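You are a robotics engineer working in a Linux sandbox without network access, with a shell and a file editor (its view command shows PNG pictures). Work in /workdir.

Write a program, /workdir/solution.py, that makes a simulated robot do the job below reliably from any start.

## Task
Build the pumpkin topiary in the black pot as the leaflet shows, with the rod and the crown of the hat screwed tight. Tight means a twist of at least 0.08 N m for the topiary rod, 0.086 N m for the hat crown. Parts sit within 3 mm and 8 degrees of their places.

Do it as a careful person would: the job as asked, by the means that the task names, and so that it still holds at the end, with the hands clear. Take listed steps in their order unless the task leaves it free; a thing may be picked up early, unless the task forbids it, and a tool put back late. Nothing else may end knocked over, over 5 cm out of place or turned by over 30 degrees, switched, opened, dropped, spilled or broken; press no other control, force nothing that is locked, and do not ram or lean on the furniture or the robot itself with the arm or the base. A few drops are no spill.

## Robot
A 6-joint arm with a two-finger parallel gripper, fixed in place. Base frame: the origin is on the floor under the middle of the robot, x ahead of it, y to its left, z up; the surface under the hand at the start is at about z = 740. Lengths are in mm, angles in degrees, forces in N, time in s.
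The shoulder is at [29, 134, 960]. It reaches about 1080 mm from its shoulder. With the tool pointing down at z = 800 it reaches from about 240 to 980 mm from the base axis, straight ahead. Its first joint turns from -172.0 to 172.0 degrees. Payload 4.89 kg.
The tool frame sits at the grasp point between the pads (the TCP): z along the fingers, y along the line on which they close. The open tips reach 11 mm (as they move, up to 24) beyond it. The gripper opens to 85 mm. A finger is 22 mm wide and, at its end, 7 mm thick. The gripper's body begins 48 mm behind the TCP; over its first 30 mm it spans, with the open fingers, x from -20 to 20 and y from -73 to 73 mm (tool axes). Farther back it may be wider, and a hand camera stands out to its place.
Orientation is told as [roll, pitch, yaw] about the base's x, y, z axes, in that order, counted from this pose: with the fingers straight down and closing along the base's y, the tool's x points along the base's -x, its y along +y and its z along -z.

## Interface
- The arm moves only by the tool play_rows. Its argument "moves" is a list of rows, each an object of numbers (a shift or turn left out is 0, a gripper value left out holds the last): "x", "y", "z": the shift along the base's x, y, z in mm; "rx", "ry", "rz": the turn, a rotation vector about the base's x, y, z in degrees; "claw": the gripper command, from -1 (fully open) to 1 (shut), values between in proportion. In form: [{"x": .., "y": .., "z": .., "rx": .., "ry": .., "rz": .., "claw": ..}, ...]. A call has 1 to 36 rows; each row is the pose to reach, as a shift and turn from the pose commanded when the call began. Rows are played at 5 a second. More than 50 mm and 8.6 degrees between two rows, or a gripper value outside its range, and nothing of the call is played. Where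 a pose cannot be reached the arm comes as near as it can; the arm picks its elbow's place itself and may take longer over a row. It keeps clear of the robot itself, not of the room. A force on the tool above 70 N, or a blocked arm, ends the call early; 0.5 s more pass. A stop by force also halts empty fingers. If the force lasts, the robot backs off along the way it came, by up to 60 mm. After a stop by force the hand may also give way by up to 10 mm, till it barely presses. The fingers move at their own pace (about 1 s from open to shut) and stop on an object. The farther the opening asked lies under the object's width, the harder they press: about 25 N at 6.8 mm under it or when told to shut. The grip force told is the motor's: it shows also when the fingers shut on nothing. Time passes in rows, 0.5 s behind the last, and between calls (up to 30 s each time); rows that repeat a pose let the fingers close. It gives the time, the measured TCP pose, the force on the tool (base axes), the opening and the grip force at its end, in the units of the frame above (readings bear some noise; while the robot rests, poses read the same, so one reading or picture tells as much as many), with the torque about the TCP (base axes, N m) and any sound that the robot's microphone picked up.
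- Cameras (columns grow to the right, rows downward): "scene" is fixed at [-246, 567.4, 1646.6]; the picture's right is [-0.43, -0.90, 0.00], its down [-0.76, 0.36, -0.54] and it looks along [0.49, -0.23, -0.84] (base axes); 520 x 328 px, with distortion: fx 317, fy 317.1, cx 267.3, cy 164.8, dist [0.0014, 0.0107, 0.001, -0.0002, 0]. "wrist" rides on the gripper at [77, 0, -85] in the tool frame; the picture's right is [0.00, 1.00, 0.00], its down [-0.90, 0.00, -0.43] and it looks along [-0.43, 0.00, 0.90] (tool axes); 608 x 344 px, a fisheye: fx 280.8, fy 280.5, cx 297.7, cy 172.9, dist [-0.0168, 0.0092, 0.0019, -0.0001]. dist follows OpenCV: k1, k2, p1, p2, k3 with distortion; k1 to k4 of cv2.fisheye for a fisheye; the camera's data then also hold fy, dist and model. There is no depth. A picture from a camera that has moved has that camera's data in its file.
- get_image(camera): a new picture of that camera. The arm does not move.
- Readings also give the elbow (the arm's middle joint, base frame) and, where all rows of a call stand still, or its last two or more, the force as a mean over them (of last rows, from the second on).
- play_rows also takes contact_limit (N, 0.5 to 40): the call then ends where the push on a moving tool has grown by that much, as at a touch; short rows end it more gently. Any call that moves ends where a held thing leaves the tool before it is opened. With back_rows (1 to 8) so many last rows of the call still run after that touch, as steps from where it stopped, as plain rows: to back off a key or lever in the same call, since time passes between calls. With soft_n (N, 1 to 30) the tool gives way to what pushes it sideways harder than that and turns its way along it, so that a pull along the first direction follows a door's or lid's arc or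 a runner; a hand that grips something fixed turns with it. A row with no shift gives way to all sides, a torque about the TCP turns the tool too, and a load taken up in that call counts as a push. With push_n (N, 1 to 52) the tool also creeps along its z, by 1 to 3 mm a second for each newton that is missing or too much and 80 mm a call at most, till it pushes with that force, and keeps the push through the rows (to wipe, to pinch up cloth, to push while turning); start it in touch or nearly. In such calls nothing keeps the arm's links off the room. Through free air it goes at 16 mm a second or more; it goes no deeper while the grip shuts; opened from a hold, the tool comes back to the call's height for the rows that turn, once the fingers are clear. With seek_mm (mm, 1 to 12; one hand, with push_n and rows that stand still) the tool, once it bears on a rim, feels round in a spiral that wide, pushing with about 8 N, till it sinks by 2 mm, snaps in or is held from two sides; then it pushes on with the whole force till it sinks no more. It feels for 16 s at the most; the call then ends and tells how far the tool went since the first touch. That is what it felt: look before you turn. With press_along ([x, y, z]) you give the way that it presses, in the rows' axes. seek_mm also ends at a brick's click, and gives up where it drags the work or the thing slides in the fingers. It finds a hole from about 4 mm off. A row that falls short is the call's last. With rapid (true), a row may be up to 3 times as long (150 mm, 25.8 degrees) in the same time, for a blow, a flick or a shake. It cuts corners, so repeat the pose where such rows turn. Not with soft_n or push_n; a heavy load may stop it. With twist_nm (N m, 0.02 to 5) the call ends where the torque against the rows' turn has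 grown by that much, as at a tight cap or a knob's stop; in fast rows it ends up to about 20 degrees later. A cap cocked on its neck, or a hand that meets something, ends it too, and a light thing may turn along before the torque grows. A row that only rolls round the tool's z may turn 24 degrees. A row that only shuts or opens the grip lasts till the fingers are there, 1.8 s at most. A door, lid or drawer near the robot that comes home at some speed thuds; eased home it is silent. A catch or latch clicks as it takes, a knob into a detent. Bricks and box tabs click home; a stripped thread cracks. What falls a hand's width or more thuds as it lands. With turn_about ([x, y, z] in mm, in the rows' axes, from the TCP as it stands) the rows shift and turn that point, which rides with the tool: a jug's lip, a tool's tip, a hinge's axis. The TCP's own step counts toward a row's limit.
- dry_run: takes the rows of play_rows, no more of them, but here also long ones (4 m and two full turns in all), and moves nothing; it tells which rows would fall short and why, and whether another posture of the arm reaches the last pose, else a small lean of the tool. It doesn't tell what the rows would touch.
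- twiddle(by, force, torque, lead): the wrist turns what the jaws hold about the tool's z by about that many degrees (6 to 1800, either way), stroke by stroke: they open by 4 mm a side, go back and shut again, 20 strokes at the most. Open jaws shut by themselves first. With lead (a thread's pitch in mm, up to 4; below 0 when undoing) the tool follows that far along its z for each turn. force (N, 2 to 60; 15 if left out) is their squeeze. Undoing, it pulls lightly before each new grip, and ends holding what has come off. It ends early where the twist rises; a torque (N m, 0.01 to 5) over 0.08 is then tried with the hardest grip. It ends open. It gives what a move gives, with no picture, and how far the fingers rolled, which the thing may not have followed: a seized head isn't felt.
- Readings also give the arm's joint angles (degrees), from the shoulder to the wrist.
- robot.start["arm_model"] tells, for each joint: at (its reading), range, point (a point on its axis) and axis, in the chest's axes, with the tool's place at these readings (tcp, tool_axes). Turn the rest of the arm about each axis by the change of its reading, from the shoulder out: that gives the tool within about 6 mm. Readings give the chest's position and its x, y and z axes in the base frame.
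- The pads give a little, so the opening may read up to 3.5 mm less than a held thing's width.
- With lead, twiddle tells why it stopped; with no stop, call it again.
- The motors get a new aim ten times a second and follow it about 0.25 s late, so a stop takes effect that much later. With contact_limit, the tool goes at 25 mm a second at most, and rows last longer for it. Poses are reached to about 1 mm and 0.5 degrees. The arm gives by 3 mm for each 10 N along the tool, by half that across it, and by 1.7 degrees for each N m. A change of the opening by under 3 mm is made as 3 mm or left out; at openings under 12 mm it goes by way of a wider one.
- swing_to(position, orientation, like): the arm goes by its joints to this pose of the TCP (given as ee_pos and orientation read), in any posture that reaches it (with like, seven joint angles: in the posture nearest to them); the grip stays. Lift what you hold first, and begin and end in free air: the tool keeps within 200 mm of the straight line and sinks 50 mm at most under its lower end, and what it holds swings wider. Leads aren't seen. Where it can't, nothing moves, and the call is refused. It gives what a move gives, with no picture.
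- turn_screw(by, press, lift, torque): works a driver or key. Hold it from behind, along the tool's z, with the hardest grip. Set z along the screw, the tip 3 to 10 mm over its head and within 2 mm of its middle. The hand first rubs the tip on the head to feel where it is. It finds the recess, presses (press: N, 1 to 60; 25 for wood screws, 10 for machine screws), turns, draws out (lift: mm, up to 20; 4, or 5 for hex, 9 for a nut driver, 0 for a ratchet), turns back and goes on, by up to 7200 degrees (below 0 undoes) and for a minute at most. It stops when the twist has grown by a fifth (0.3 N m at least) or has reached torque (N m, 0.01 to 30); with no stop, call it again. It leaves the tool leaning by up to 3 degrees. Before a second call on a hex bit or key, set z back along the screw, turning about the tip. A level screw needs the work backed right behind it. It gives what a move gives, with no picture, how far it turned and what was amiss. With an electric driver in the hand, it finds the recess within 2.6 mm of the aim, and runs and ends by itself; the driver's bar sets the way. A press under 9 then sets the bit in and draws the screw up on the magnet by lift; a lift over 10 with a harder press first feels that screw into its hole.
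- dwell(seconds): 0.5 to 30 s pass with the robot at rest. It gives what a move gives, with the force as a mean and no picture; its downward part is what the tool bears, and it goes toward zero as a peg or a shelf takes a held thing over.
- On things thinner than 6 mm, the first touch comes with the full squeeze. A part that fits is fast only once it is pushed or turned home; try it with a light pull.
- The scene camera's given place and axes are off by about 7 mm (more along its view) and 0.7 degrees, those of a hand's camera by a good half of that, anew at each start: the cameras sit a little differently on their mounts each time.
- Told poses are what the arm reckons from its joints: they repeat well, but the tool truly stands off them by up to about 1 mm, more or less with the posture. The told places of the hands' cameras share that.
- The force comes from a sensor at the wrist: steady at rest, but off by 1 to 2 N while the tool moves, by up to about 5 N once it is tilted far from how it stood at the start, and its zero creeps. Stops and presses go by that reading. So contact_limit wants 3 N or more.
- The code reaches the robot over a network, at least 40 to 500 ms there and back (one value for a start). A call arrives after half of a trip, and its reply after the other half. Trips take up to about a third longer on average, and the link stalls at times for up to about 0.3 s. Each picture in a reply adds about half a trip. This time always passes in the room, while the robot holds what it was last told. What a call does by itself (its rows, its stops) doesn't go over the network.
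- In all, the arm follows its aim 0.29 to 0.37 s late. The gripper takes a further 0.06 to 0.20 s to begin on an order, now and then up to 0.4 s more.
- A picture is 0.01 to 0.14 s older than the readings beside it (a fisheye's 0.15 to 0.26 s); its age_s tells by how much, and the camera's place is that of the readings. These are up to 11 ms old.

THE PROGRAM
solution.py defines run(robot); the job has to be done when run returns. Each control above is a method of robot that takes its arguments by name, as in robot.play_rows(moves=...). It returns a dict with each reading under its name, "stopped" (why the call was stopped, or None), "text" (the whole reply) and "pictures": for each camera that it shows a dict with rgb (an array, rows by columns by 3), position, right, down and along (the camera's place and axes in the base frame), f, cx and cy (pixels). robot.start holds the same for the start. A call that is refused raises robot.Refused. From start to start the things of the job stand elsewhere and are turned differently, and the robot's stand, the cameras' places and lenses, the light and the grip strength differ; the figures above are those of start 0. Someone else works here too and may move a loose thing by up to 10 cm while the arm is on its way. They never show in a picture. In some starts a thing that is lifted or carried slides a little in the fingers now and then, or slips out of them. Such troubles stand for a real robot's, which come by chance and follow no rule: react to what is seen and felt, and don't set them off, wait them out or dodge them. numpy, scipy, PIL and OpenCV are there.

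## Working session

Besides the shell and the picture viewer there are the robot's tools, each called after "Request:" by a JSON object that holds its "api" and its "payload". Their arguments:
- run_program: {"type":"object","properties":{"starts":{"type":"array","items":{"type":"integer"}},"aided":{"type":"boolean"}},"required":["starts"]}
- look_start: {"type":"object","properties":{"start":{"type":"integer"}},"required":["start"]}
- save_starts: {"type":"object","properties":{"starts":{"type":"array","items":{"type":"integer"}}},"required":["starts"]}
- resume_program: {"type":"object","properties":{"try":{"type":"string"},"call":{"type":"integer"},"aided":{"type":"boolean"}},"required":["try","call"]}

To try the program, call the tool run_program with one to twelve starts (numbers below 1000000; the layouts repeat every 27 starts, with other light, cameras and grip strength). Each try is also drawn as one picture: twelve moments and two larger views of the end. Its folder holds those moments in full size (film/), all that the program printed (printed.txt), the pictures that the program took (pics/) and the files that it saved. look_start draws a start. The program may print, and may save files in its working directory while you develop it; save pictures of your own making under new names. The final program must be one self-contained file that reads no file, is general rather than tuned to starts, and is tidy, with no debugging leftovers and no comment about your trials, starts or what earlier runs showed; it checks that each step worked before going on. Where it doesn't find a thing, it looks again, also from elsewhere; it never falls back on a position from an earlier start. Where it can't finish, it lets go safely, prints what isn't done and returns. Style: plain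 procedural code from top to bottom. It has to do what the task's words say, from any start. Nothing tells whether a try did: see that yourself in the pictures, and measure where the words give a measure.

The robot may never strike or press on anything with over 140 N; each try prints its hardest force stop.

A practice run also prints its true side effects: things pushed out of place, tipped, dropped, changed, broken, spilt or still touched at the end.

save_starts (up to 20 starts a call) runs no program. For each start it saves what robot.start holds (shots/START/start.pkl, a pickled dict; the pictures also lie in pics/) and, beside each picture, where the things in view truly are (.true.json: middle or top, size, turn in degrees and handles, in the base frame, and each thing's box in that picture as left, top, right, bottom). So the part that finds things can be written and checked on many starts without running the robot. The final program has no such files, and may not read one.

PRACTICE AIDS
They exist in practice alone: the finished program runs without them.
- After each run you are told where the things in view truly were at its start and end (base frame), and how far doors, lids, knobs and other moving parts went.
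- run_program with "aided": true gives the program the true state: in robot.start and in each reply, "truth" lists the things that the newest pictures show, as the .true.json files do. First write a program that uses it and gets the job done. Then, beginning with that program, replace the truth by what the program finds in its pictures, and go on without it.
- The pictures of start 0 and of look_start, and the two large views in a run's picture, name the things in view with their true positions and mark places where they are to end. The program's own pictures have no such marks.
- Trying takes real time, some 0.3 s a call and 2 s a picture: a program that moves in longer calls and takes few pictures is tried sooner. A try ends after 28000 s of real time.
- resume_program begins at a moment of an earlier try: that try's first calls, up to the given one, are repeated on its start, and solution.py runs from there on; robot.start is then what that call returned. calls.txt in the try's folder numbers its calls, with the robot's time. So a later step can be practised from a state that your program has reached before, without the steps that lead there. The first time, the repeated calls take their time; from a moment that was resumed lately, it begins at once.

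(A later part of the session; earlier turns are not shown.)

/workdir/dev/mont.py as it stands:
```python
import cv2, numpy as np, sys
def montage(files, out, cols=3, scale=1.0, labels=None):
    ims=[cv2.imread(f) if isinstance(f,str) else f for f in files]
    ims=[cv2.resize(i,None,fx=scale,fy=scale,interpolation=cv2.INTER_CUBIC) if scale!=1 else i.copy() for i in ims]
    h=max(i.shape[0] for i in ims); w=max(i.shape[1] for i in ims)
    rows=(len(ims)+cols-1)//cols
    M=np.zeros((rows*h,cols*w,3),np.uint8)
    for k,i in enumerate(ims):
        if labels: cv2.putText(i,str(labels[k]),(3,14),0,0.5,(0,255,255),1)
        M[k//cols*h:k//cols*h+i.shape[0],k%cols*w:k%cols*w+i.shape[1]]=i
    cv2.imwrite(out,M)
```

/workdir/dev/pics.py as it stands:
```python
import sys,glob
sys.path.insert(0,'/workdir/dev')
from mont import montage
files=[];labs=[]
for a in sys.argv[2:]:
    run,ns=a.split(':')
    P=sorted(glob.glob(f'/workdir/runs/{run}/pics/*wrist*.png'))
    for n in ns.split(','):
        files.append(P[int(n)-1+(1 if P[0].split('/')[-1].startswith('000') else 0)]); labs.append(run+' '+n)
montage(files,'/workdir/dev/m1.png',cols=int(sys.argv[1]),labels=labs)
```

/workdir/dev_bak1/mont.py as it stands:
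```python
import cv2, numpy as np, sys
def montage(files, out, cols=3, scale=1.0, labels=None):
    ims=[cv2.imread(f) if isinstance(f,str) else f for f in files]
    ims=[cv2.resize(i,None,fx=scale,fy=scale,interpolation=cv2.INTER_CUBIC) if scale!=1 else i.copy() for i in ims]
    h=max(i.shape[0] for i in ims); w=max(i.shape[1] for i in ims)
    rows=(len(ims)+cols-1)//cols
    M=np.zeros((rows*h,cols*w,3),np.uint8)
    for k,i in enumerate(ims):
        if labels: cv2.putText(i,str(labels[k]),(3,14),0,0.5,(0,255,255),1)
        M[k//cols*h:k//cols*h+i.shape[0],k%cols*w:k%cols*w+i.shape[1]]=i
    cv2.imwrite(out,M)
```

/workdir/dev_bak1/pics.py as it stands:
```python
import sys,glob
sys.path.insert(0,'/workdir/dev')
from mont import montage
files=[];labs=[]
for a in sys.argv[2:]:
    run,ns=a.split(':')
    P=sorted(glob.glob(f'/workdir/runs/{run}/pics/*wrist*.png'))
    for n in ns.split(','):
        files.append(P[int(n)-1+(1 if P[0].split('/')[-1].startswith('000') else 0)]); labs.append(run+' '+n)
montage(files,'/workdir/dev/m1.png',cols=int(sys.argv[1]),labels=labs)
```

Request:
{"api": "run_program", "payload": {"starts": [0,5,1,2,4,6,7,10], "aided": true}}

```text
start 0: the program ran to its end; ended at 900 s after 391 calls; force stops 0; side effects: none; picture: runs/022_start0/film.png
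truly, at the start (base frame, mm): topiary pot middle [356.0, 412.0, 780.0], turned -150.0 degrees; leaf collar middle [244.0, 654.0, 753.0], turned -70.0 degrees; large bored pumpkin middle [13.0, 546.0, 775.0], turned -150.0 degrees; spacer bead middle [19.0, 633.0, 749.0], turned -40.0 degrees; medium bored pumpkin middle [177.0, 520.0, 772.0], turned 122.0 degrees; spacer bead middle [191.0, 407.0, 749.0], turned -22.0 degrees; small bored pumpkin middle [493.0, 200.0, 783.0], turned -45.0 degrees; hat brim middle [156.0, 718.0, 754.0], turned -144.0 degrees; candy corn pick middle [582.0, 65.0, 751.0], turned -66.0 degrees; candy corn pick middle [358.0, 49.0, 751.0], turned -29.0 degrees; topiary rod middle [617.0, 190.0, 841.0], turned -45.0 degrees; hat crown middle [433.0, 139.0, 795.0], turned -45.0 degrees; topiary fittings board middle [525.0, 167.0, 753.0], turned -45.0 degrees
truly, at the end (base frame, mm): topiary pot middle [356.0, 412.0, 780.0], turned -150.0 degrees; leaf collar middle [244.0, 654.0, 753.0], turned -70.0 degrees; large bored pumpkin middle [13.0, 546.0, 775.0], turned -150.0 degrees; spacer bead middle [19.0, 633.0, 749.0], turned -40.0 degrees; medium bored pumpkin middle [177.0, 520.0, 772.0], turned 122.0 degrees; spacer bead middle [167.0, 418.0, 754.0], turned 102.0 degrees; small bored pumpkin middle [493.0, 200.0, 783.0], turned -45.0 degrees; hat brim middle [156.0, 718.0, 754.0], turned -144.0 degrees; candy corn pick middle [396.0, 436.0, 830.0], turned -85.0 degrees; candy corn pick middle [315.0, 388.0, 830.0], turned -46.0 degrees; topiary rod middle [199.0, 411.0, 747.0], turned 114.0 degrees; hat crown middle [433.0, 139.0, 795.0], turned -45.0 degrees
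 456 #52 TROUBLE the thread of the rod does not take
 564 #76 TROUBLE the rod is nowhere to be seen
 670 #100 TROUBLE the rod is nowhere to be seen
 778 #124 TROUBLE the rod is nowhere to be seen
 886 #148 TROUBLE the rod is nowhere to be seen
Not done: rod, leaf collar, large pumpkin, first bead, medium pumpkin, second bead, small pumpkin, hat brim, hat crown

start 5: the program ran to its end; ended at 760 s after 289 calls; force stops 0; side effects: none; picture: runs/022_start5/film.png
truly, at the start (base frame, mm): topiary pot middle [389.0, 370.0, 780.0], turned 52.0 degrees; leaf collar middle [274.0, 627.0, 757.0], turned -88.0 degrees; large bored pumpkin middle [87.0, 694.0, 763.0], turned 135.0 degrees; spacer bead middle [-8.0, 578.0, 749.0], turned -123.0 degrees; medium bored pumpkin middle [150.0, 396.0, 760.0], turned -158.0 degrees; spacer bead middle [248.0, 509.0, 761.0], turned 144.0 degrees; small bored pumpkin middle [491.0, 203.0, 783.0], turned -45.0 degrees; hat brim middle [136.0, 610.0, 757.0], turned 67.0 degrees; candy corn pick middle [604.0, 86.0, 751.0], turned -47.0 degrees; candy corn pick middle [550.0, -5.0, 751.0], turned -13.0 degrees; topiary rod middle [615.0, 192.0, 841.0], turned -45.0 degrees; hat crown middle [431.0, 143.0, 795.0], turned -45.0 degrees; topiary fittings board middle [523.0, 170.0, 753.0], turned -45.0 degrees
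truly, at the end (base frame, mm): topiary pot middle [390.0, 370.0, 780.0], turned 52.0 degrees; leaf collar middle [274.0, 627.0, 757.0], turned -88.0 degrees; large bored pumpkin middle [87.0, 694.0, 763.0], turned 135.0 degrees; spacer bead middle [-8.0, 578.0, 749.0], turned -123.0 degrees; medium bored pumpkin middle [150.0, 396.0, 760.0], turned -158.0 degrees; spacer bead middle [248.0, 509.0, 761.0], turned 144.0 degrees; small bored pumpkin middle [486.0, 207.0, 783.0], turned -45.0 degrees; hat brim middle [136.0, 610.0, 757.0], turned 67.0 degrees; candy corn pick middle [604.0, 86.0, 751.0], turned -47.0 degrees; candy corn pick middle [419.0, 407.0, 830.0], turned 44.0 degrees; topiary rod middle [610.0, 198.0, 841.0], turned -45.0 degrees; hat crown middle [427.0, 147.0, 795.0], turned -45.0 degrees; topiary fittings board middle [518.0, 175.0, 753.0], turned -45.0 degrees
 337 #37 TROUBLE the fingers met something beside the second pick
 439 #52 TROUBLE the fingers met something beside the second pick
 541 #67 TROUBLE the fingers met something beside the second pick
 643 #82 TROUBLE the fingers met something beside the second pick
 745 #97 TROUBLE the fingers met something beside the second pick
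Not done: second pick, rod, leaf collar, large pumpkin, first bead, medium pumpkin, second bead, small pumpkin, hat brim, hat crown

start 1: the program ran to its end; ended at 1688 s after 715 calls; force stops 0; side effects: none; picture: runs/022_start1/film.png
truly, at the start (base frame, mm): topiary pot middle [278.0, 390.0, 780.0], turned 107.0 degrees; leaf collar middle [283.0, 675.0, 754.0], turned -31.0 degrees; large bored pumpkin middle [30.0, 710.0, 763.0], turned 113.0 degrees; spacer bead middle [-13.0, 650.0, 749.0], turned -104.0 degrees; medium bored pumpkin middle [44.0, 473.0, 766.0], turned -39.0 degrees; spacer bead middle [155.0, 517.0, 761.0], turned -135.0 degrees; small bored pumpkin middle [485.0, 266.0, 783.0], turned -33.0 degrees; hat brim middle [135.0, 800.0, 744.0], turned -68.0 degrees; candy corn pick middle [620.0, 169.0, 751.0], turned 165.0 degrees; candy corn pick middle [392.0, 250.0, 751.0], turned -47.0 degrees; topiary rod middle [609.0, 282.0, 841.0], turned -33.0 degrees; hat crown middle [439.0, 195.0, 795.0], turned -33.0 degrees; topiary fittings board middle [523.0, 241.0, 753.0], turned -33.0 degrees
truly, at the end (base frame, mm): topiary pot middle [278.0, 389.0, 780.0], turned 106.0 degrees; leaf collar middle [278.0, 390.0, 825.0], turned -147.0 degrees; large bored pumpkin middle [278.0, 389.0, 853.0], turned 41.0 degrees; spacer bead middle [278.0, 390.0, 943.0], turned -139.0 degrees; medium bored pumpkin middle [278.0, 390.0, 914.0], turned -169.0 degrees; spacer bead middle [278.0, 389.0, 885.0], turned 134.0 degrees; small bored pumpkin middle [278.0, 389.0, 969.0], turned -7.0 degrees; hat brim middle [277.0, 389.0, 990.0], turned -103.0 degrees; candy corn pick middle [291.0, 344.0, 830.0], turned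 2.0 degrees; candy corn pick middle [265.0, 435.0, 830.0], turned -75.0 degrees; hat crown middle [278.0, 390.0, 1024.0], turned -142.0 degrees; topiary parts board middle [141.0, 623.0, 746.0], turned -45.0 degrees; topiary leaflet middle [521.0, 696.0, 873.0], turned -46.0 degrees
 289 #29 TROUBLE the first pick does not find its way in
 435 #48 SLID -63.17 [-0.9 0.0 -0.5] [-0.9 0.0 -0.5]
 504 #56 TROUBLE the fingers missed the second pick
 703 #81 SLID 3.47 [0.1 0.0 -1.0] [0.1 -0.0 -1.0]
The topiary is built.

start 2: the program ran to its end; ended at 753 s after 342 calls; force stops 0; side effects: none; picture: runs/022_start2/film.png
truly, at the start (base frame, mm): topiary pot middle [426.0, 427.0, 780.0], turned -165.0 degrees; leaf collar middle [381.0, 653.0, 753.0], turned 146.0 degrees; large bored pumpkin middle [204.0, 628.0, 775.0], turned 143.0 degrees; spacer bead middle [175.0, 706.0, 761.0], turned 152.0 degrees; medium bored pumpkin middle [91.0, 495.0, 766.0], turned 124.0 degrees; spacer bead middle [330.0, 576.0, 754.0], turned -139.0 degrees; small bored pumpkin middle [576.0, 285.0, 783.0], turned -46.0 degrees; hat brim middle [203.0, 805.0, 744.0], turned 73.0 degrees; candy corn pick middle [738.0, 220.0, 751.0], turned 147.0 degrees; candy corn pick middle [529.0, 332.0, 751.0], turned 125.0 degrees; topiary rod middle [700.0, 272.0, 841.0], turned -46.0 degrees; hat crown middle [515.0, 226.0, 795.0], turned -46.0 degrees; topiary parts board middle [212.0, 623.0, 746.0], turned -45.0 degrees; topiary leaflet middle [650.0, 660.0, 873.0], turned -51.0 degrees
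truly, at the end (base frame, mm): topiary pot middle [426.0, 427.0, 780.0], turned -165.0 degrees; leaf collar middle [381.0, 653.0, 753.0], turned 146.0 degrees; large bored pumpkin middle [204.0, 628.0, 775.0], turned 143.0 degrees; spacer bead middle [175.0, 706.0, 761.0], turned 152.0 degrees; medium bored pumpkin middle [91.0, 495.0, 766.0], turned 124.0 degrees; spacer bead middle [330.0, 576.0, 754.0], turned -139.0 degrees; small bored pumpkin middle [578.0, 283.0, 783.0], turned -46.0 degrees; hat brim middle [203.0, 805.0, 744.0], turned 73.0 degrees; candy corn pick middle [380.0, 415.0, 830.0], turned 20.0 degrees; candy corn pick middle [471.0, 440.0, 830.0], turned -4.0 degrees; topiary rod middle [702.0, 270.0, 841.0], turned -46.0 degrees; hat crown middle [517.0, 224.0, 795.0], turned -46.0 degrees; topiary parts board middle [212.0, 623.0, 746.0], turned -45.0 degrees; topiary fittings board middle [609.0, 250.0, 753.0], turned -46.0 degrees; topiary leaflet middle [650.0, 660.0, 873.0], turned -51.0 degrees
 137 #23 TROUBLE the fingers met something beside the first pick
 293 #43 TROUBLE stopped in row 1: the held thing left the tool; the commanded pose is now
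 414 #62 SLID -63.24 [-0.9 0.0 -0.5] [-0.9 -0.0 -0.5]
 462 #65 TROUBLE the second pick is nowhere to be seen
 684 #100 SLID -65.07 [-0.9 0.0 -0.4] [-0.9 -0.0 -0.4]
 733 #100 TROUBLE no clear way for the arm
 738 #100 TROUBLE no clear way for the arm
 743 #100 TROUBLE no clear way for the arm
 748 #100 TROUBLE no clear way for the arm
Not done: second pick, rod, leaf collar, large pumpkin, first bead, medium pumpkin, second bead, small pumpkin, hat brim, hat crown

start 4: the program ran to its end; ended at 1462 s after 626 calls; force stops 0; side effects: none; picture: runs/022_start4/film.png
truly, at the start (base frame, mm): topiary pot middle [399.0, 502.0, 780.0], turned -141.0 degrees; leaf collar middle [336.0, 770.0, 753.0], turned -56.0 degrees; large bored pumpkin middle [256.0, 717.0, 775.0], turned 124.0 degrees; spacer bead middle [118.0, 698.0, 761.0], turned -98.0 degrees; medium bored pumpkin middle [195.0, 513.0, 763.0], turned -66.0 degrees; spacer bead middle [81.0, 627.0, 754.0], turned -122.0 degrees; small bored pumpkin middle [571.0, 340.0, 783.0], turned -45.0 degrees; hat brim middle [247.0, 848.0, 755.0], turned -108.0 degrees; candy corn pick middle [750.0, 284.0, 751.0], turned -74.0 degrees; candy corn pick middle [503.0, 133.0, 751.0], turned -68.0 degrees; topiary rod middle [695.0, 328.0, 841.0], turned -45.0 degrees; hat crown middle [510.0, 280.0, 795.0], turned -45.0 degrees; topiary parts board middle [212.0, 694.0, 746.0], turned -45.0 degrees
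truly, at the end (base frame, mm): topiary pot middle [399.0, 501.0, 780.0], turned -142.0 degrees; leaf collar middle [398.0, 500.0, 825.0], turned 109.0 degrees; large bored pumpkin middle [399.0, 500.0, 853.0], turned 78.0 degrees; spacer bead middle [398.0, 500.0, 885.0], turned -3.0 degrees; medium bored pumpkin middle [398.0, 501.0, 914.0], turned -102.0 degrees; spacer bead middle [398.0, 501.0, 943.0], turned -149.0 degrees; small bored pumpkin middle [398.0, 501.0, 969.0], turned -21.0 degrees; hat brim middle [399.0, 501.0, 990.0], turned 95.0 degrees; candy corn pick middle [362.0, 472.0, 830.0], turned -126.0 degrees; candy corn pick middle [435.0, 529.0, 830.0], turned -55.0 degrees; hat crown middle [399.0, 501.0, 1024.0], turned -114.0 degrees; topiary leaflet middle [667.0, 708.0, 873.0], turned -53.0 degrees; topiary parts board middle [212.0, 694.0, 746.0], turned -45.0 degrees
 157 #24 SLID -61.87 [-0.9 0.0 -0.5] [-0.9 0.0 -0.5]
 791 #73 TROUBLE the fingers missed the first bead
The topiary is built.

start 6: the program ran to its end; ended at 1645 s after 638 calls; force stops 0; side effects: none; picture: runs/022_start6/film.png
truly, at the start (base frame, mm): topiary pot middle [528.0, 466.0, 780.0], turned 118.0 degrees; leaf collar middle [444.0, 649.0, 756.0], turned 50.0 degrees; large bored pumpkin middle [264.0, 633.0, 775.0], turned 20.0 degrees; spacer bead middle [194.0, 660.0, 749.0], turned 127.0 degrees; medium bored pumpkin middle [245.0, 442.0, 766.0], turned -79.0 degrees; spacer bead middle [380.0, 482.0, 754.0], turned -133.0 degrees; small bored pumpkin middle [674.0, 225.0, 783.0], turned -34.0 degrees; hat brim middle [149.0, 594.0, 751.0], turned -67.0 degrees; candy corn pick middle [830.0, 152.0, 751.0], turned -5.0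 degrees; candy corn pick middle [712.0, 103.0, 776.0], turned -34.0 degrees; topiary rod middle [798.0, 238.0, 841.0], turned -34.0 degrees; hat crown middle [626.0, 155.0, 795.0], turned -34.0 degrees; topiary parts board middle [318.0, 587.0, 746.0], turned -45.0 degrees; topiary fittings board middle [712.0, 199.0, 753.0], turned -34.0 degrees
truly, at the end (base frame, mm): topiary pot middle [528.0, 466.0, 780.0], turned 117.0 degrees; leaf collar middle [529.0, 466.0, 825.0], turned -48.0 degrees; large bored pumpkin middle [528.0, 466.0, 853.0], turned -35.0 degrees; spacer bead middle [529.0, 466.0, 943.0], turned -4.0 degrees; medium bored pumpkin middle [528.0, 466.0, 914.0], turned 179.0 degrees; spacer bead middle [528.0, 466.0, 885.0], turned -92.0 degrees; small bored pumpkin middle [529.0, 466.0, 969.0], turned -9.0 degrees; hat brim middle [529.0, 466.0, 990.0], turned -107.0 degrees; candy corn pick middle [507.0, 507.0, 830.0], turned -38.0 degrees; candy corn pick middle [550.0, 424.0, 830.0], turned -5.0 degrees; hat crown middle [528.0, 466.0, 1024.0], turned -155.0 degrees; topiary leaflet middle [765.0, 605.0, 873.0], turned -35.0 degrees; topiary parts board middle [318.0, 587.0, 746.0], turned -45.0 degrees
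 159 #24 SLID 1.73 [0.0 0.0 -1.0] [0.0 0.0 -1.0]
 894 #83 TROUBLE the pot is not where it was
1132 #110 TROUBLE the fingers missed the second bead
The topiary is built.

start 7: the program ran to its end; ended at 1417 s after 578 calls; force stops 0; side effects: none; picture: runs/022_start7/film.png
truly, at the start (base frame, mm): topiary pot middle [343.0, 390.0, 780.0], turned -157.0 degrees; leaf collar middle [303.0, 668.0, 752.0], turned -1.0 degrees; large bored pumpkin middle [74.0, 735.0, 763.0], turned -81.0 degrees; spacer bead middle [18.0, 631.0, 761.0], turned 158.0 degrees; medium bored pumpkin middle [129.0, 486.0, 772.0], turned 129.0 degrees; spacer bead middle [190.0, 534.0, 761.0], turned -60.0 degrees; small bored pumpkin middle [486.0, 272.0, 783.0], turned -42.0 degrees; hat brim middle [35.0, 549.0, 757.0], turned -139.0 degrees; candy corn pick middle [617.0, 143.0, 751.0], turned 95.0 degrees; candy corn pick middle [349.0, 138.0, 752.0], turned -18.0 degrees; topiary rod middle [610.0, 268.0, 841.0], turned -42.0 degrees; hat crown middle [430.0, 208.0, 795.0], turned -42.0 degrees; topiary fittings board middle [520.0, 241.0, 753.0], turned -42.0 degrees
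truly, at the end (base frame, mm): topiary pot middle [343.0, 390.0, 780.0], turned -157.0 degrees; leaf collar middle [343.0, 391.0, 825.0], turned 158.0 degrees; large bored pumpkin middle [343.0, 390.0, 853.0], turned 164.0 degrees; medium bored pumpkin middle [344.0, 390.0, 914.0], turned -160.0 degrees; spacer bead middle [343.0, 391.0, 943.0], turned 22.0 degrees; small bored pumpkin middle [343.0, 391.0, 969.0], turned -24.0 degrees; hat brim middle [343.0, 391.0, 990.0], turned -176.0 degrees; candy corn pick middle [386.0, 409.0, 830.0], turned -138.0 degrees; candy corn pick middle [300.0, 372.0, 830.0], turned -85.0 degrees; hat crown middle [343.0, 390.0, 1024.0], turned -140.0 degrees; topiary leaflet middle [540.0, 689.0, 873.0], turned -39.0 degrees; topiary parts board middle [141.0, 623.0, 746.0], turned -45.0 degrees; topiary fittings board middle [520.0, 241.0, 753.0], turned -42.0 degrees
 150 #24 SLID -63.95 [-0.9 0.0 -0.4] [-0.9 -0.0 -0.4]
 299 #38 SLID -63.82 [-0.9 0.0 -0.4] [-0.9 -0.0 -0.4]
The topiary is built.

start 10: the program ran to its end; ended at 1331 s after 528 calls; force stops 0; side effects: none; picture: runs/022_start10/film.png
truly, at the start (base frame, mm): topiary pot middle [428.0, 599.0, 780.0], turned -138.0 degrees; leaf collar middle [349.0, 966.0, 745.0], turned -39.0 degrees; large bored pumpkin middle [108.0, 751.0, 775.0], turned -116.0 degrees; spacer bead middle [71.0, 827.0, 749.0], turned -45.0 degrees; medium bored pumpkin middle [155.0, 626.0, 766.0], turned -86.0 degrees; spacer bead middle [311.0, 756.0, 761.0], turned -69.0 degrees; small bored pumpkin middle [562.0, 415.0, 783.0], turned -45.0 degrees; hat brim middle [150.0, 895.0, 744.0], turned -152.0 degrees; candy corn pick middle [633.0, 344.0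, 776.0], turned -45.0 degrees; candy corn pick middle [693.0, 220.0, 751.0], turned 13.0 degrees; topiary rod middle [686.0, 404.0, 841.0], turned -45.0 degrees; hat crown middle [502.0, 355.0, 795.0], turned -45.0 degrees
truly, at the end (base frame, mm): topiary pot middle [428.0, 600.0, 780.0], turned -139.0 degrees; leaf collar middle [428.0, 600.0, 825.0], turned -56.0 degrees; large bored pumpkin middle [427.0, 600.0, 853.0], turned -134.0 degrees; spacer bead middle [429.0, 600.0, 943.0], turned -4.0 degrees; medium bored pumpkin middle [427.0, 600.0, 914.0], turned 80.0 degrees; small bored pumpkin middle [428.0, 600.0, 969.0], turned -27.0 degrees; hat brim middle [428.0, 600.0, 990.0], turned 178.0 degrees; candy corn pick middle [393.0, 569.0, 830.0], turned -20.0 degrees; candy corn pick middle [463.0, 631.0, 830.0], turned -40.0 degrees; hat crown middle [428.0, 600.0, 1024.0], turned -124.0 degrees; topiary leaflet middle [634.0, 817.0, 873.0], turned -45.0 degrees; topiary parts board middle [222.0, 782.0, 746.0], turned -45.0 degrees
 242 #32 SLID 2.16 [0.0 0.0 -1.0] [0.0 -0.0 -1.0]
The topiary is built.
```

```bash
cd /workdir; cat > dev/lg.sh <<'EOF'
#!/bin/bash
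# lg.sh run from to
awk -v a=$2 -v b=$3 '$1>=a && $1<=b' /workdir/runs/$1/log.txt | grep -v -E "^ *[0-9]+ #[0-9]+ (small|brim|crown|bead|medium|collar|board|find_pot|large|absent|calibrate|leaflet|topiary) " | cut -c1-150
EOF
chmod +x dev/lg.sh; echo 0; dev/lg.sh 022_start0 380 570; echo 5; dev/lg.sh 022_start5 290 440; echo 2; dev/lg.sh 022_start2 120 740
```

```text
0
 380 #46 seated pick 0.75 1.00 [0.1 -0.0 1.0] 0.57 err[0.4 -0.5 1.0]t0
 380 #46 DONE second pick
 399 #50 locate rod 4 (0.68) (0.23 [-0.4 0.0 1.0] err[0.3 -1.0 -0.6]t0)
 403 #51 hover 0.76 1.00 [0.2 -0.3 -0.2] lean 0 slant 0 [0.0 0.0 69.1] 28.00
 412 #51 grip 14.10 25.00 [-0.6 -0.2 0.3] (0.00 0.30 -0.50)
 424 #52 over pot 0.57 [-0.5 0.1 0.0] [38.9 4.5 110.2 114.8 90.0 -137.1]
 424 #52 in hand rod 0.35 0.35 [-1.4 -3.0 -3.4] -4.4 lean 0 w14.1 true[27.1 -11.2 27.4]t21
 427 #52 thread touch [-0.3 -0.2 14.2]
 438 #52 turned [0.3 -0.1 -15.2] (0.00 -0.50 -0.40)
 456 #52 TROUBLE the thread of the rod does not take
 505 #62 rod (0.20 0.11) (err[76.1 24.3 68.3]t90)
 564 #76 rod (0.16 0.15) (err[-463.1 -178.6 67.9]t90)
 564 #76 TROUBLE the rod is nowhere to be seen
5
 290 #32 seated pick 0.76 1.00 [-0.0 -0.2 1.0] 0.44 err[-0.6 0.3 1.0]t0
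 290 #32 DONE first pick
 315 #36 locate second pick 4 (0.71) (103.50 [0.5 0.4 -0.2] err[-0.7 -0.6 0.4]t104)
 330 #37 hover 0.79 1.00 [-0.1 -0.2 -0.3] lean -104 slant 0 [-24.3 0.0 21.2] 14.00
 337 #37 TROUBLE the fingers met something beside the second pick
 397 #47 pick (0.75) (err[-1.1 -0.9 1.0]t104)
 397 #47 rod (0.83 0.35 0.17) (err[-0.9 0.2 -1.0]t0)
 426 #51 locate second pick 4 (0.76) (103.55 [0.4 0.3 -0.4] err[-0.8 -0.5 0.6]t104)
 432 #52 hover 0.80 1.00 [-0.1 -0.1 -0.0] lean -104 slant 0 [-24.3 0.0 21.2] 21.00
 439 #52 TROUBLE the fingers met something beside the second pick
2
 122 #22 locate first pick 4 (0.66) (103.31 [0.2 -0.1 0.3] err[0.9 1.4 0.3]t104)
 131 #23 hover 0.64 1.00 [0.5 0.1 -0.6] lean -96 slant 7 [-24.9 0.0 13.8] 21.00
 137 #23 TROUBLE the fingers met something beside the first pick
 186 #33 pick (0.62 0.16) (err[0.9 1.0 -0.5]t104 err[1.6 0.3 -0.5]t104)
 186 #33 rod (0.77 0.12) (err[-0.2 0.2 -0.9]t0)
 216 #37 locate first pick 4 (0.67) (103.03 [0.1 0.3 0.8] err[1.0 1.3 0.3]t104)
 224 #38 hover 0.71 1.00 [0.2 0.4 -0.6] lean -96 slant 7 [-24.9 0.0 15.8] 14.00
 232 #38 grip 6.80 34.10 [-0.2 -0.4 0.0] (-0.90 0.30 0.10)
 270 #42 locate first pick 4 (0.72) (103.37 [0.8 0.3 0.3] err[0.0 -1.1 0.2]t104)
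 281 #43 hover 0.68 1.00 [-0.3 -0.5 0.8] lean -64 slant 39 [0.3 0.0 20.0] 36.60
 290 #43 grip 22.40 34.40 [-0.1 -0.1 -0.4] (-0.30 -1.20 0.60)
 293 #43 TROUBLE stopped in row 1: the held thing left the tool; the commanded pose is now the measured one
 322 #46 seated pick 0.11 0.00 [0.4 -0.3 0.6] 1.15 err[214.7 -48.4 78.6]t104
 361 #56 pick (0.70 0.16) (err[-0.2 -1.1 -0.3]t104 err[1.6 0.4 -0.1]t104)
 361 #56 rod (0.78 0.18 0.13) (err[-0.1 0.4 -1.1]t0)
 391 #60 locate first pick 4 (0.77) (103.57 [-0.1 -0.1 -0.2] err[-0.2 -1.3 -0.4]t104)
 396 #61 hover 0.68 1.00 [-0.2 -0.3 0.2] lean -64 slant 40 [0.3 0.0 20.0] 36.60
 404 #61 grip 22.40 35.00 [0.1 -0.4 0.3] (-1.10 -0.80 0.20)
 414 #62 in hand pick 0.60 0.60 [1.8 0.7 -1.6] -0.8 lean -64 w22.4 true[1.3 0.2 0.9]t1
 414 #62 SLID -63.24 [-0.9 0.0 -0.5] [-0.9 -0.0 -0.5]
 419 #62 touch [0.0 0.0 0.0] [0.2 0.8 -0.6] (-0.10 3.90 -0.70)
 424 #62 touch [-0.2 -1.0 0.0] [-0.3 -1.2 -0.1] (1.10 3.70 -0.20)
 428 #62 touch [-1.8 0.8 0.0] [-1.1 1.5 -1.1] (0.70 3.90 -1.50)
 432 #62 touch [-1.8 0.2 0.0] [-2.2 0.5 0.3] (0.30 3.40 -0.20)
 436 #62 in at [0.3 2.7 -9.1]
 438 #62 slid to 0.0 (0.20 2.80 0.40)
 462 #65 seated pick 0.74 1.00 [-0.1 0.0 0.9] 0.41 err[0.1 0.4 0.9]t0
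 462 #65 DONE first pick
 462 #65 TROUBLE the second pick is nowhere to be seen
 508 #75 pick (0.18) (err[1.3 0.5 -0.2]t104)
 508 #75 rod (0.78 0.21 0.14) (err[-0.3 0.4 -1.2]t0)
 566 #89 pick (0.51) (err[1.8 0.4 -0.2]t104)
 566 #89 rod (0.71 0.31 0.27) (err[-0.1 0.4 -0.6]t0)
 598 #93 locate second pick 4 (0.66) (102.82 [-0.6 1.4 0.5] err[1.2 1.7 0.2]t104)
 606 #94 hover 0.72 1.00 [-0.4 -0.7 -1.2] lean 96 slant 7 [27.9 0.0 15.8] 21.00
 614 #94 grip 6.80 34.10 [-0.0 -5.9 -0.2] (-0.30 0.90 0.30)
 662 #98 locate second pick 4 (0.75) (103.37 [0.9 0.5 -1.1] err[-0.1 -0.5 0.3]t104)
 666 #99 hover 0.68 1.00 [-0.3 -0.4 1.1] lean -64 slant 39 [0.3 0.0 20.0] 36.60
 675 #99 grip 22.40 34.60 [-0.3 -0.1 -0.1] (-0.60 -0.50 -0.10)
 684 #100 in hand pick 0.63 0.63 [1.8 0.5 -2.8] 1.1 lean -64 w22.4 true[1.1 0.1 -0.2]t1
 684 #100 SLID -65.07 [-0.9 0.0 -0.4] [-0.9 -0.0 -0.4]
 690 #100 touch [0.0 0.0 0.0] [0.1 -0.2 -0.1] (1.10 3.50 -0.20)
 694 #100 touch [-1.2 1.2 0.0] [-1.7 1.0 -0.1] (0.40 3.40 0.00)
 698 #100 touch [0.8 2.2 0.0] [0.0 3.0 -2.9] (0.20 4.20 -1.30)
 702 #100 touch [1.0 2.5 0.0] [0.2 3.0 -3.1] (0.10 4.10 -2.00)
 707 #100 touch [1.2 2.8 0.0] [0.4 3.1 -3.2] (-1.70 4.30 -2.00)
 711 #100 touch [1.2 2.5 0.0] [1.4 2.3 -1.1] (-0.10 4.00 -0.90)
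 716 #100 touch [0.0 4.2 0.0] [0.0 4.1 -2.3] (0.70 2.00 -1.00)
 720 #100 touch [-1.0 3.2 0.0] [-0.2 3.6 -3.2] (1.10 3.70 -1.30)
 725 #100 in at [-0.2 3.3 -8.0]
 726 #100 slid to 1.1 (0.90 3.60 0.40)
 733 #100 TROUBLE no clear way for the arm
 738 #100 TROUBLE no clear way for the arm
```

```bash
cd /workdir; grep -h "in hand" runs/022_*/log.txt | cut -d'#' -f2 | cut -d' ' -f4- | sort | awk '{print}' | cut -c1-100
```

```text
bead 0.35 0.55 [1.0 -0.2 1.2] 0.7 lean 32 w26.8 true[0.6 0.6 -0.0]t1
bead 0.51 0.51 [2.3 1.0 -3.0] -2.0 lean -64 w26.4 true[-0.6 0.3 0.3]t180
bead 0.52 0.52 [1.4 0.1 0.4] -1.1 lean 32 w26.4 true[-0.6 -0.0 -0.5]t0
bead 0.56 0.56 [0.9 0.0 -1.9] -2.2 lean 24 w26.9 true[-60.0 -0.9 136.4]t0
bead 0.59 0.59 [-1.7 -0.0 2.6] 0.1 lean -32 w26.4 true[78.6 1.0 126.4]t0
bead 0.62 0.62 [0.2 -0.1 -1.6] -1.7 lean 32 w26.4 true[-0.5 0.0 -0.2]t0
bead 0.62 0.62 [0.8 0.1 -0.9] -1.2 lean 32 w26.9 true[0.6 0.2 -0.1]t1
bead 0.64 0.64 [0.6 0.8 -2.0] -1.7 lean 32 w26.9 true[-0.4 -0.2 0.2]t0
bead 0.72 0.72 [2.0 -0.3 -3.0] 0.1 lean 32 w26.2 true[-0.8 -0.4 -0.9]t1
bead 0.73 0.73 [-0.4 0.3 1.0] 2.2 lean -36 w26.4 true[87.5 -0.2 120.7]t0
brim 0.52 0.52 [-0.3 0.1 1.4] 0.8 lean 0 w55.9 true[0.8 0.5 -0.1]t0
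brim 0.57 0.57 [-1.8 0.3 0.4] 0.5 lean -20 w56.4 true[-0.6 -0.6 -0.9]t1
brim 0.70 0.70 [-0.6 -0.4 1.2] -0.0 lean 0 w56.8 true[-0.2 -0.1 -0.6]t1
brim 0.72 0.72 [-0.4 -0.4 0.9] 1.1 lean 4 w56.9 true[-0.0 0.1 0.4]t0
brim 0.73 0.73 [-1.4 -0.1 1.2] 1.0 lean 0 w56.3 true[0.5 0.1 0.7]t0
collar 0.55 0.55 [-0.5 0.0 1.1] -0.7 lean -40 w55.6 true[-0.1 0.2 -0.5]t1
collar 0.55 0.55 [-0.9 -0.0 2.5] -1.0 lean -40 w55.6 true[0.8 0.4 0.5]t1
collar 0.58 0.58 [0.7 0.1 -0.9] 0.5 lean -40 w55.0 true[0.6 -0.1 -0.7]t1
collar 0.60 0.60 [0.3 0.6 -0.4] -0.3 lean -40 w55.0 true[-0.1 -0.0 0.2]t1
collar 0.63 0.63 [-1.9 0.4 1.6] 0.0 lean -40 w56.0 true[-0.6 -1.1 -0.1]t0
crown 0.75 0.75 [-0.3 0.1 1.0] -1.0 lean 0 w31.6 true[-0.0 -0.5 0.4]t0
crown 0.79 0.79 [-0.5 0.1 0.2] -1.0 lean 0 w32.0 true[-0.1 0.4 -0.0]t1
crown 0.80 0.80 [0.0 0.7 -0.1] -0.5 lean 0 w31.6 true[0.4 -0.6 0.0]t0
crown 0.82 0.82 [0.0 0.3 0.8] -0.6 lean 0 w31.3 true[-0.2 0.9 -0.2]t1
crown 0.84 0.84 [-0.7 -0.4 0.0] -0.4 lean 0 w32.0 true[-0.1 0.7 0.2]t0
large 0.46 0.46 [0.1 -0.4 -1.1] 3.6 lean -40 w59.7 true[-0.5 -0.4 -0.1]t0
large 0.51 0.51 [-1.3 -0.5 0.7] -3.8 lean -40 w59.5 true[0.3 0.4 -0.9]t1
large 0.62 0.62 [-0.0 0.0 -0.2] -1.5 lean -40 w58.9 true[-0.7 0.1 0.7]t0
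large 0.64 0.64 [-0.5 -0.3 -0.3] 2.5 lean -40 w58.8 true[0.4 -0.9 0.1]t1
large 0.72 0.72 [0.1 0.6 -0.3] 1.6 lean -40 w58.8 true[-0.0 -0.5 0.2]t0
medium 0.41 0.41 [-1.1 0.0 2.0] -0.4 lean 32 w50.8 true[-0.1 0.5 0.6]t0
medium 0.46 0.46 [-1.3 0.1 1.2] -1.6 lean 32 w51.5 true[-0.0 -0.3 0.3]t0
medium 0.52 0.52 [-1.2 0.6 0.5] -3.2 lean -44 w50.9 true[-1.0 0.0 0.1]t1
medium 0.61 0.61 [0.5 -0.0 -0.4] 2.9 lean -32 w50.8 true[1.0 -0.8 -0.3]t0
medium 0.63 0.63 [-0.3 0.1 1.0] 0.4 lean -40 w50.9 true[0.5 0.4 -0.8]t179
pick 0.58 0.58 [-0.9 -0.1 0.5] 2.2 lean 64 w22.4 true[-1.7 0.8 1.2]t1
pick 0.60 0.60 [1.8 0.7 -1.6] -0.8 lean -64 w22.4 true[1.3 0.2 0.9]t1
pick 0.61 0.61 [2.4 -0.1 0.5] -0.8 lean -64 w22.3 true[2.6 0.6 2.4]t0
pick 0.63 0.63 [1.6 0.7 0.2] -0.1 lean -64 w22.3 true[1.7 0.7 1.0]t1
pick 0.63 0.63 [1.8 0.5 -2.8] 1.1 lean -64 w22.4 true[1.1 0.1 -0.2]t1
pick 0.64 0.64 [1.7 0.5 -1.9] -0.0 lean -64 w22.2 true[0.6 -0.7 0.6]t1
pick 0.69 0.69 [1.2 -0.3 -1.8] 1.1 lean -64 w22.4 true[0.2 -0.4 0.4]t1
pick 0.69 0.69 [1.2 0.1 -1.5] -1.8 lean -64 w22.4 true[1.4 -1.2 0.8]t1
pick 0.69 0.69 [1.6 0.6 -2.0] -0.2 lean -64 w22.2 true[0.6 0.1 0.6]t0
pick 0.69 0.69 [3.0 0.9 -0.8] -2.1 lean -64 w22.4 true[2.3 -0.5 2.5]t2
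pick 0.70 0.70 [1.7 0.2 1.2] 1.7 lean -64 w22.3 true[1.3 0.3 2.3]t1
pick 0.72 0.72 [1.2 -0.1 -0.6] -2.0 lean -64 w22.4 true[1.7 -0.3 0.7]t1
pick 0.74 0.74 [0.6 -0.0 -0.3] -2.1 lean -64 w22.4 true[0.4 -0.1 1.0]t1
pick 0.77 0.77 [1.7 -0.0 -3.6] -2.2 lean 0 w22.7 true[-0.3 0.1 -0.0]t0
pick 0.78 0.78 [-0.5 0.1 -0.3] -1.4 lean -64 w22.4 true[1.3 -0.3 0.2]t1
pick 0.78 0.78 [1.4 0.4 -3.0] -1.7 lean 0 w22.8 true[-0.0 0.7 0.0]t0
rod 0.35 0.35 [-1.4 -3.0 -3.4] -4.4 lean 0 w14.1 true[27.1 -11.2 27.4]t21
rod 0.54 0.54 [1.2 0.3 -3.5] -3.5 lean 0 w13.7 true[1.6 -0.3 0.3]t0
rod 0.71 0.71 [-1.1 0.0 0.2] 0.2 lean 0 w14.0 true[-0.1 -0.2 0.0]t0
rod 0.73 0.73 [-0.6 0.6 0.0] -0.2 lean 0 w14.0 true[0.2 -0.2 -0.3]t0
rod 0.76 0.76 [-1.1 -0.4 0.5] 0.2 lean 0 w14.1 true[-0.4 0.7 0.2]t0
rod 0.77 0.77 [-0.5 -0.1 3.4] 0.3 lean 0 w13.6 true[0.3 0.1 2.1]t0
small 0.58 0.58 [0.7 0.2 0.8] -1.1 lean 0 w43.2 true[0.7 0.7 -0.1]t1
small 0.59 0.59 [0.5 -0.1 -0.9] -0.8 lean 0 w43.5 true[-0.7 -0.7 -0.2]t0
small 0.63 0.63 [0.5 0.7 0.0] -0.6 lean 0 w43.7 true[0.0 0.1 -0.1]t0
small 0.65 0.65 [0.3 0.1 0.1] -0.5 lean 0 w42.8 true[0.2 0.5 -0.1]t0
small 0.69 0.69 [1.0 -0.3 -0.2] -0.8 lean 0 w43.6 true[1.1 -0.4 -0.3]t0
```

```bash
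cd /workdir; python3 dev/pics.py 2 022_start0:51,52 022_start5:37 022_start6:83; dev/lg.sh 022_start6 860 895; dev/lg.sh 022_start1 130 290 | cut -c1-100
```

```text
 870 #81 locate medium pumpkin 4 (0.54 0.53 0.02) (60.83 [-0.0 0.0 0.1] err[0.3 -0.6 0.3]t62)
 876 #82 hover 0.47 1.00 [-0.1 0.2 -0.2] lean 40 slant 21 [0.0 0.0 9.4] 66.00
 884 #82 grip 50.80 29.30 [0.4 -0.3 0.4] (-0.20 0.10 0.60)
 894 #83 over pot 0.18 [-0.2 0.2 -0.0] [31.3 52.5 44.6 57.3 85.3 5.6]
 894 #83 TROUBLE the pot is not where it was
 131 #22 locate first pick 4 (0.73) (103.08 [-0.5 -0.6 0.5] err[-0.6 0.7 0.1]t104)
 136 #23 hover 0.72 0.96 [-0.2 1.2 -0.9] lean -112 slant 14 [-10.8 0.0 22.4] 36.60
 144 #23 grip 22.80 43.40 [0.5 5.4 0.3] (-1.40 0.50 -1.40)
 186 #27 locate first pick 4 (0.72) (103.79 [-1.0 -1.0 1.7] err[-1.4 -1.4 0.4]t104)
 196 #28 hover 0.80 1.00 [0.8 0.3 0.6] lean -64 slant 40 [0.3 0.0 20.0] 36.60
 205 #28 grip 22.30 44.00 [-0.2 0.2 -0.0] (0.50 0.00 -2.00)
 219 #29 in hand pick 0.63 0.63 [1.6 0.7 0.2] -0.1 lean -64 w22.3 true[1.7 0.7 1.0]t1
 222 #29 touch [0.0 0.0 0.0] [0.2 -0.1 0.3] (-0.80 0.00 -2.80)
 226 #29 touch [-1.5 1.0 0.3] [-1.8 1.4 2.3] (-0.90 -0.20 -1.20)
 230 #29 touch [-0.2 -1.5 2.3] [-0.7 -1.8 2.1] (-0.20 1.20 -2.30)
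 234 #29 touch [1.5 0.8 2.3] [1.2 0.3 -0.8] (-1.80 -0.50 -3.40)
 239 #29 touch [1.2 1.2 2.3] [1.5 0.6 -0.8] (-1.20 -1.20 -3.20)
 244 #29 touch [2.0 -0.5 2.3] [1.4 -0.1 -0.8] (-1.50 0.00 -2.90)
 248 #29 touch [2.2 -0.5 2.3] [1.8 -0.3 -0.4] (-1.40 -0.10 -2.50)
 252 #29 touch [1.5 1.5 2.3] [1.5 1.8 1.3] (-0.90 -1.40 -2.80)
 257 #29 touch [2.5 -0.5 2.3] [1.7 -0.1 -0.8] (-1.80 -0.60 -2.70)
 261 #29 touch [2.8 -0.2 2.3] [2.2 -0.1 -0.0] (-1.90 0.10 -2.60)
 265 #29 touch [1.5 -1.5 2.3] [1.3 -1.1 0.2] (-0.90 1.60 -1.80)
 270 #29 touch [2.5 1.0 2.3] [1.8 0.6 -0.5] (-1.40 -0.90 -3.30)
 274 #29 touch [3.2 0.0 2.3] [3.2 0.1 0.7] (-2.00 0.00 -2.30)
 279 #29 touch [0.8 1.2 2.3] [0.8 0.8 -0.3] (-1.10 -1.20 -3.10)
 283 #29 touch [-3.0 -0.5 2.3] [-3.3 -0.7 2.5] (-0.70 0.00 -1.50)
 287 #29 touch [0.5 -0.5 2.5] [1.2 -0.4 -0.0] (-0.60 -0.20 -2.80)
 289 #29 TROUBLE the first pick does not find its way in
```

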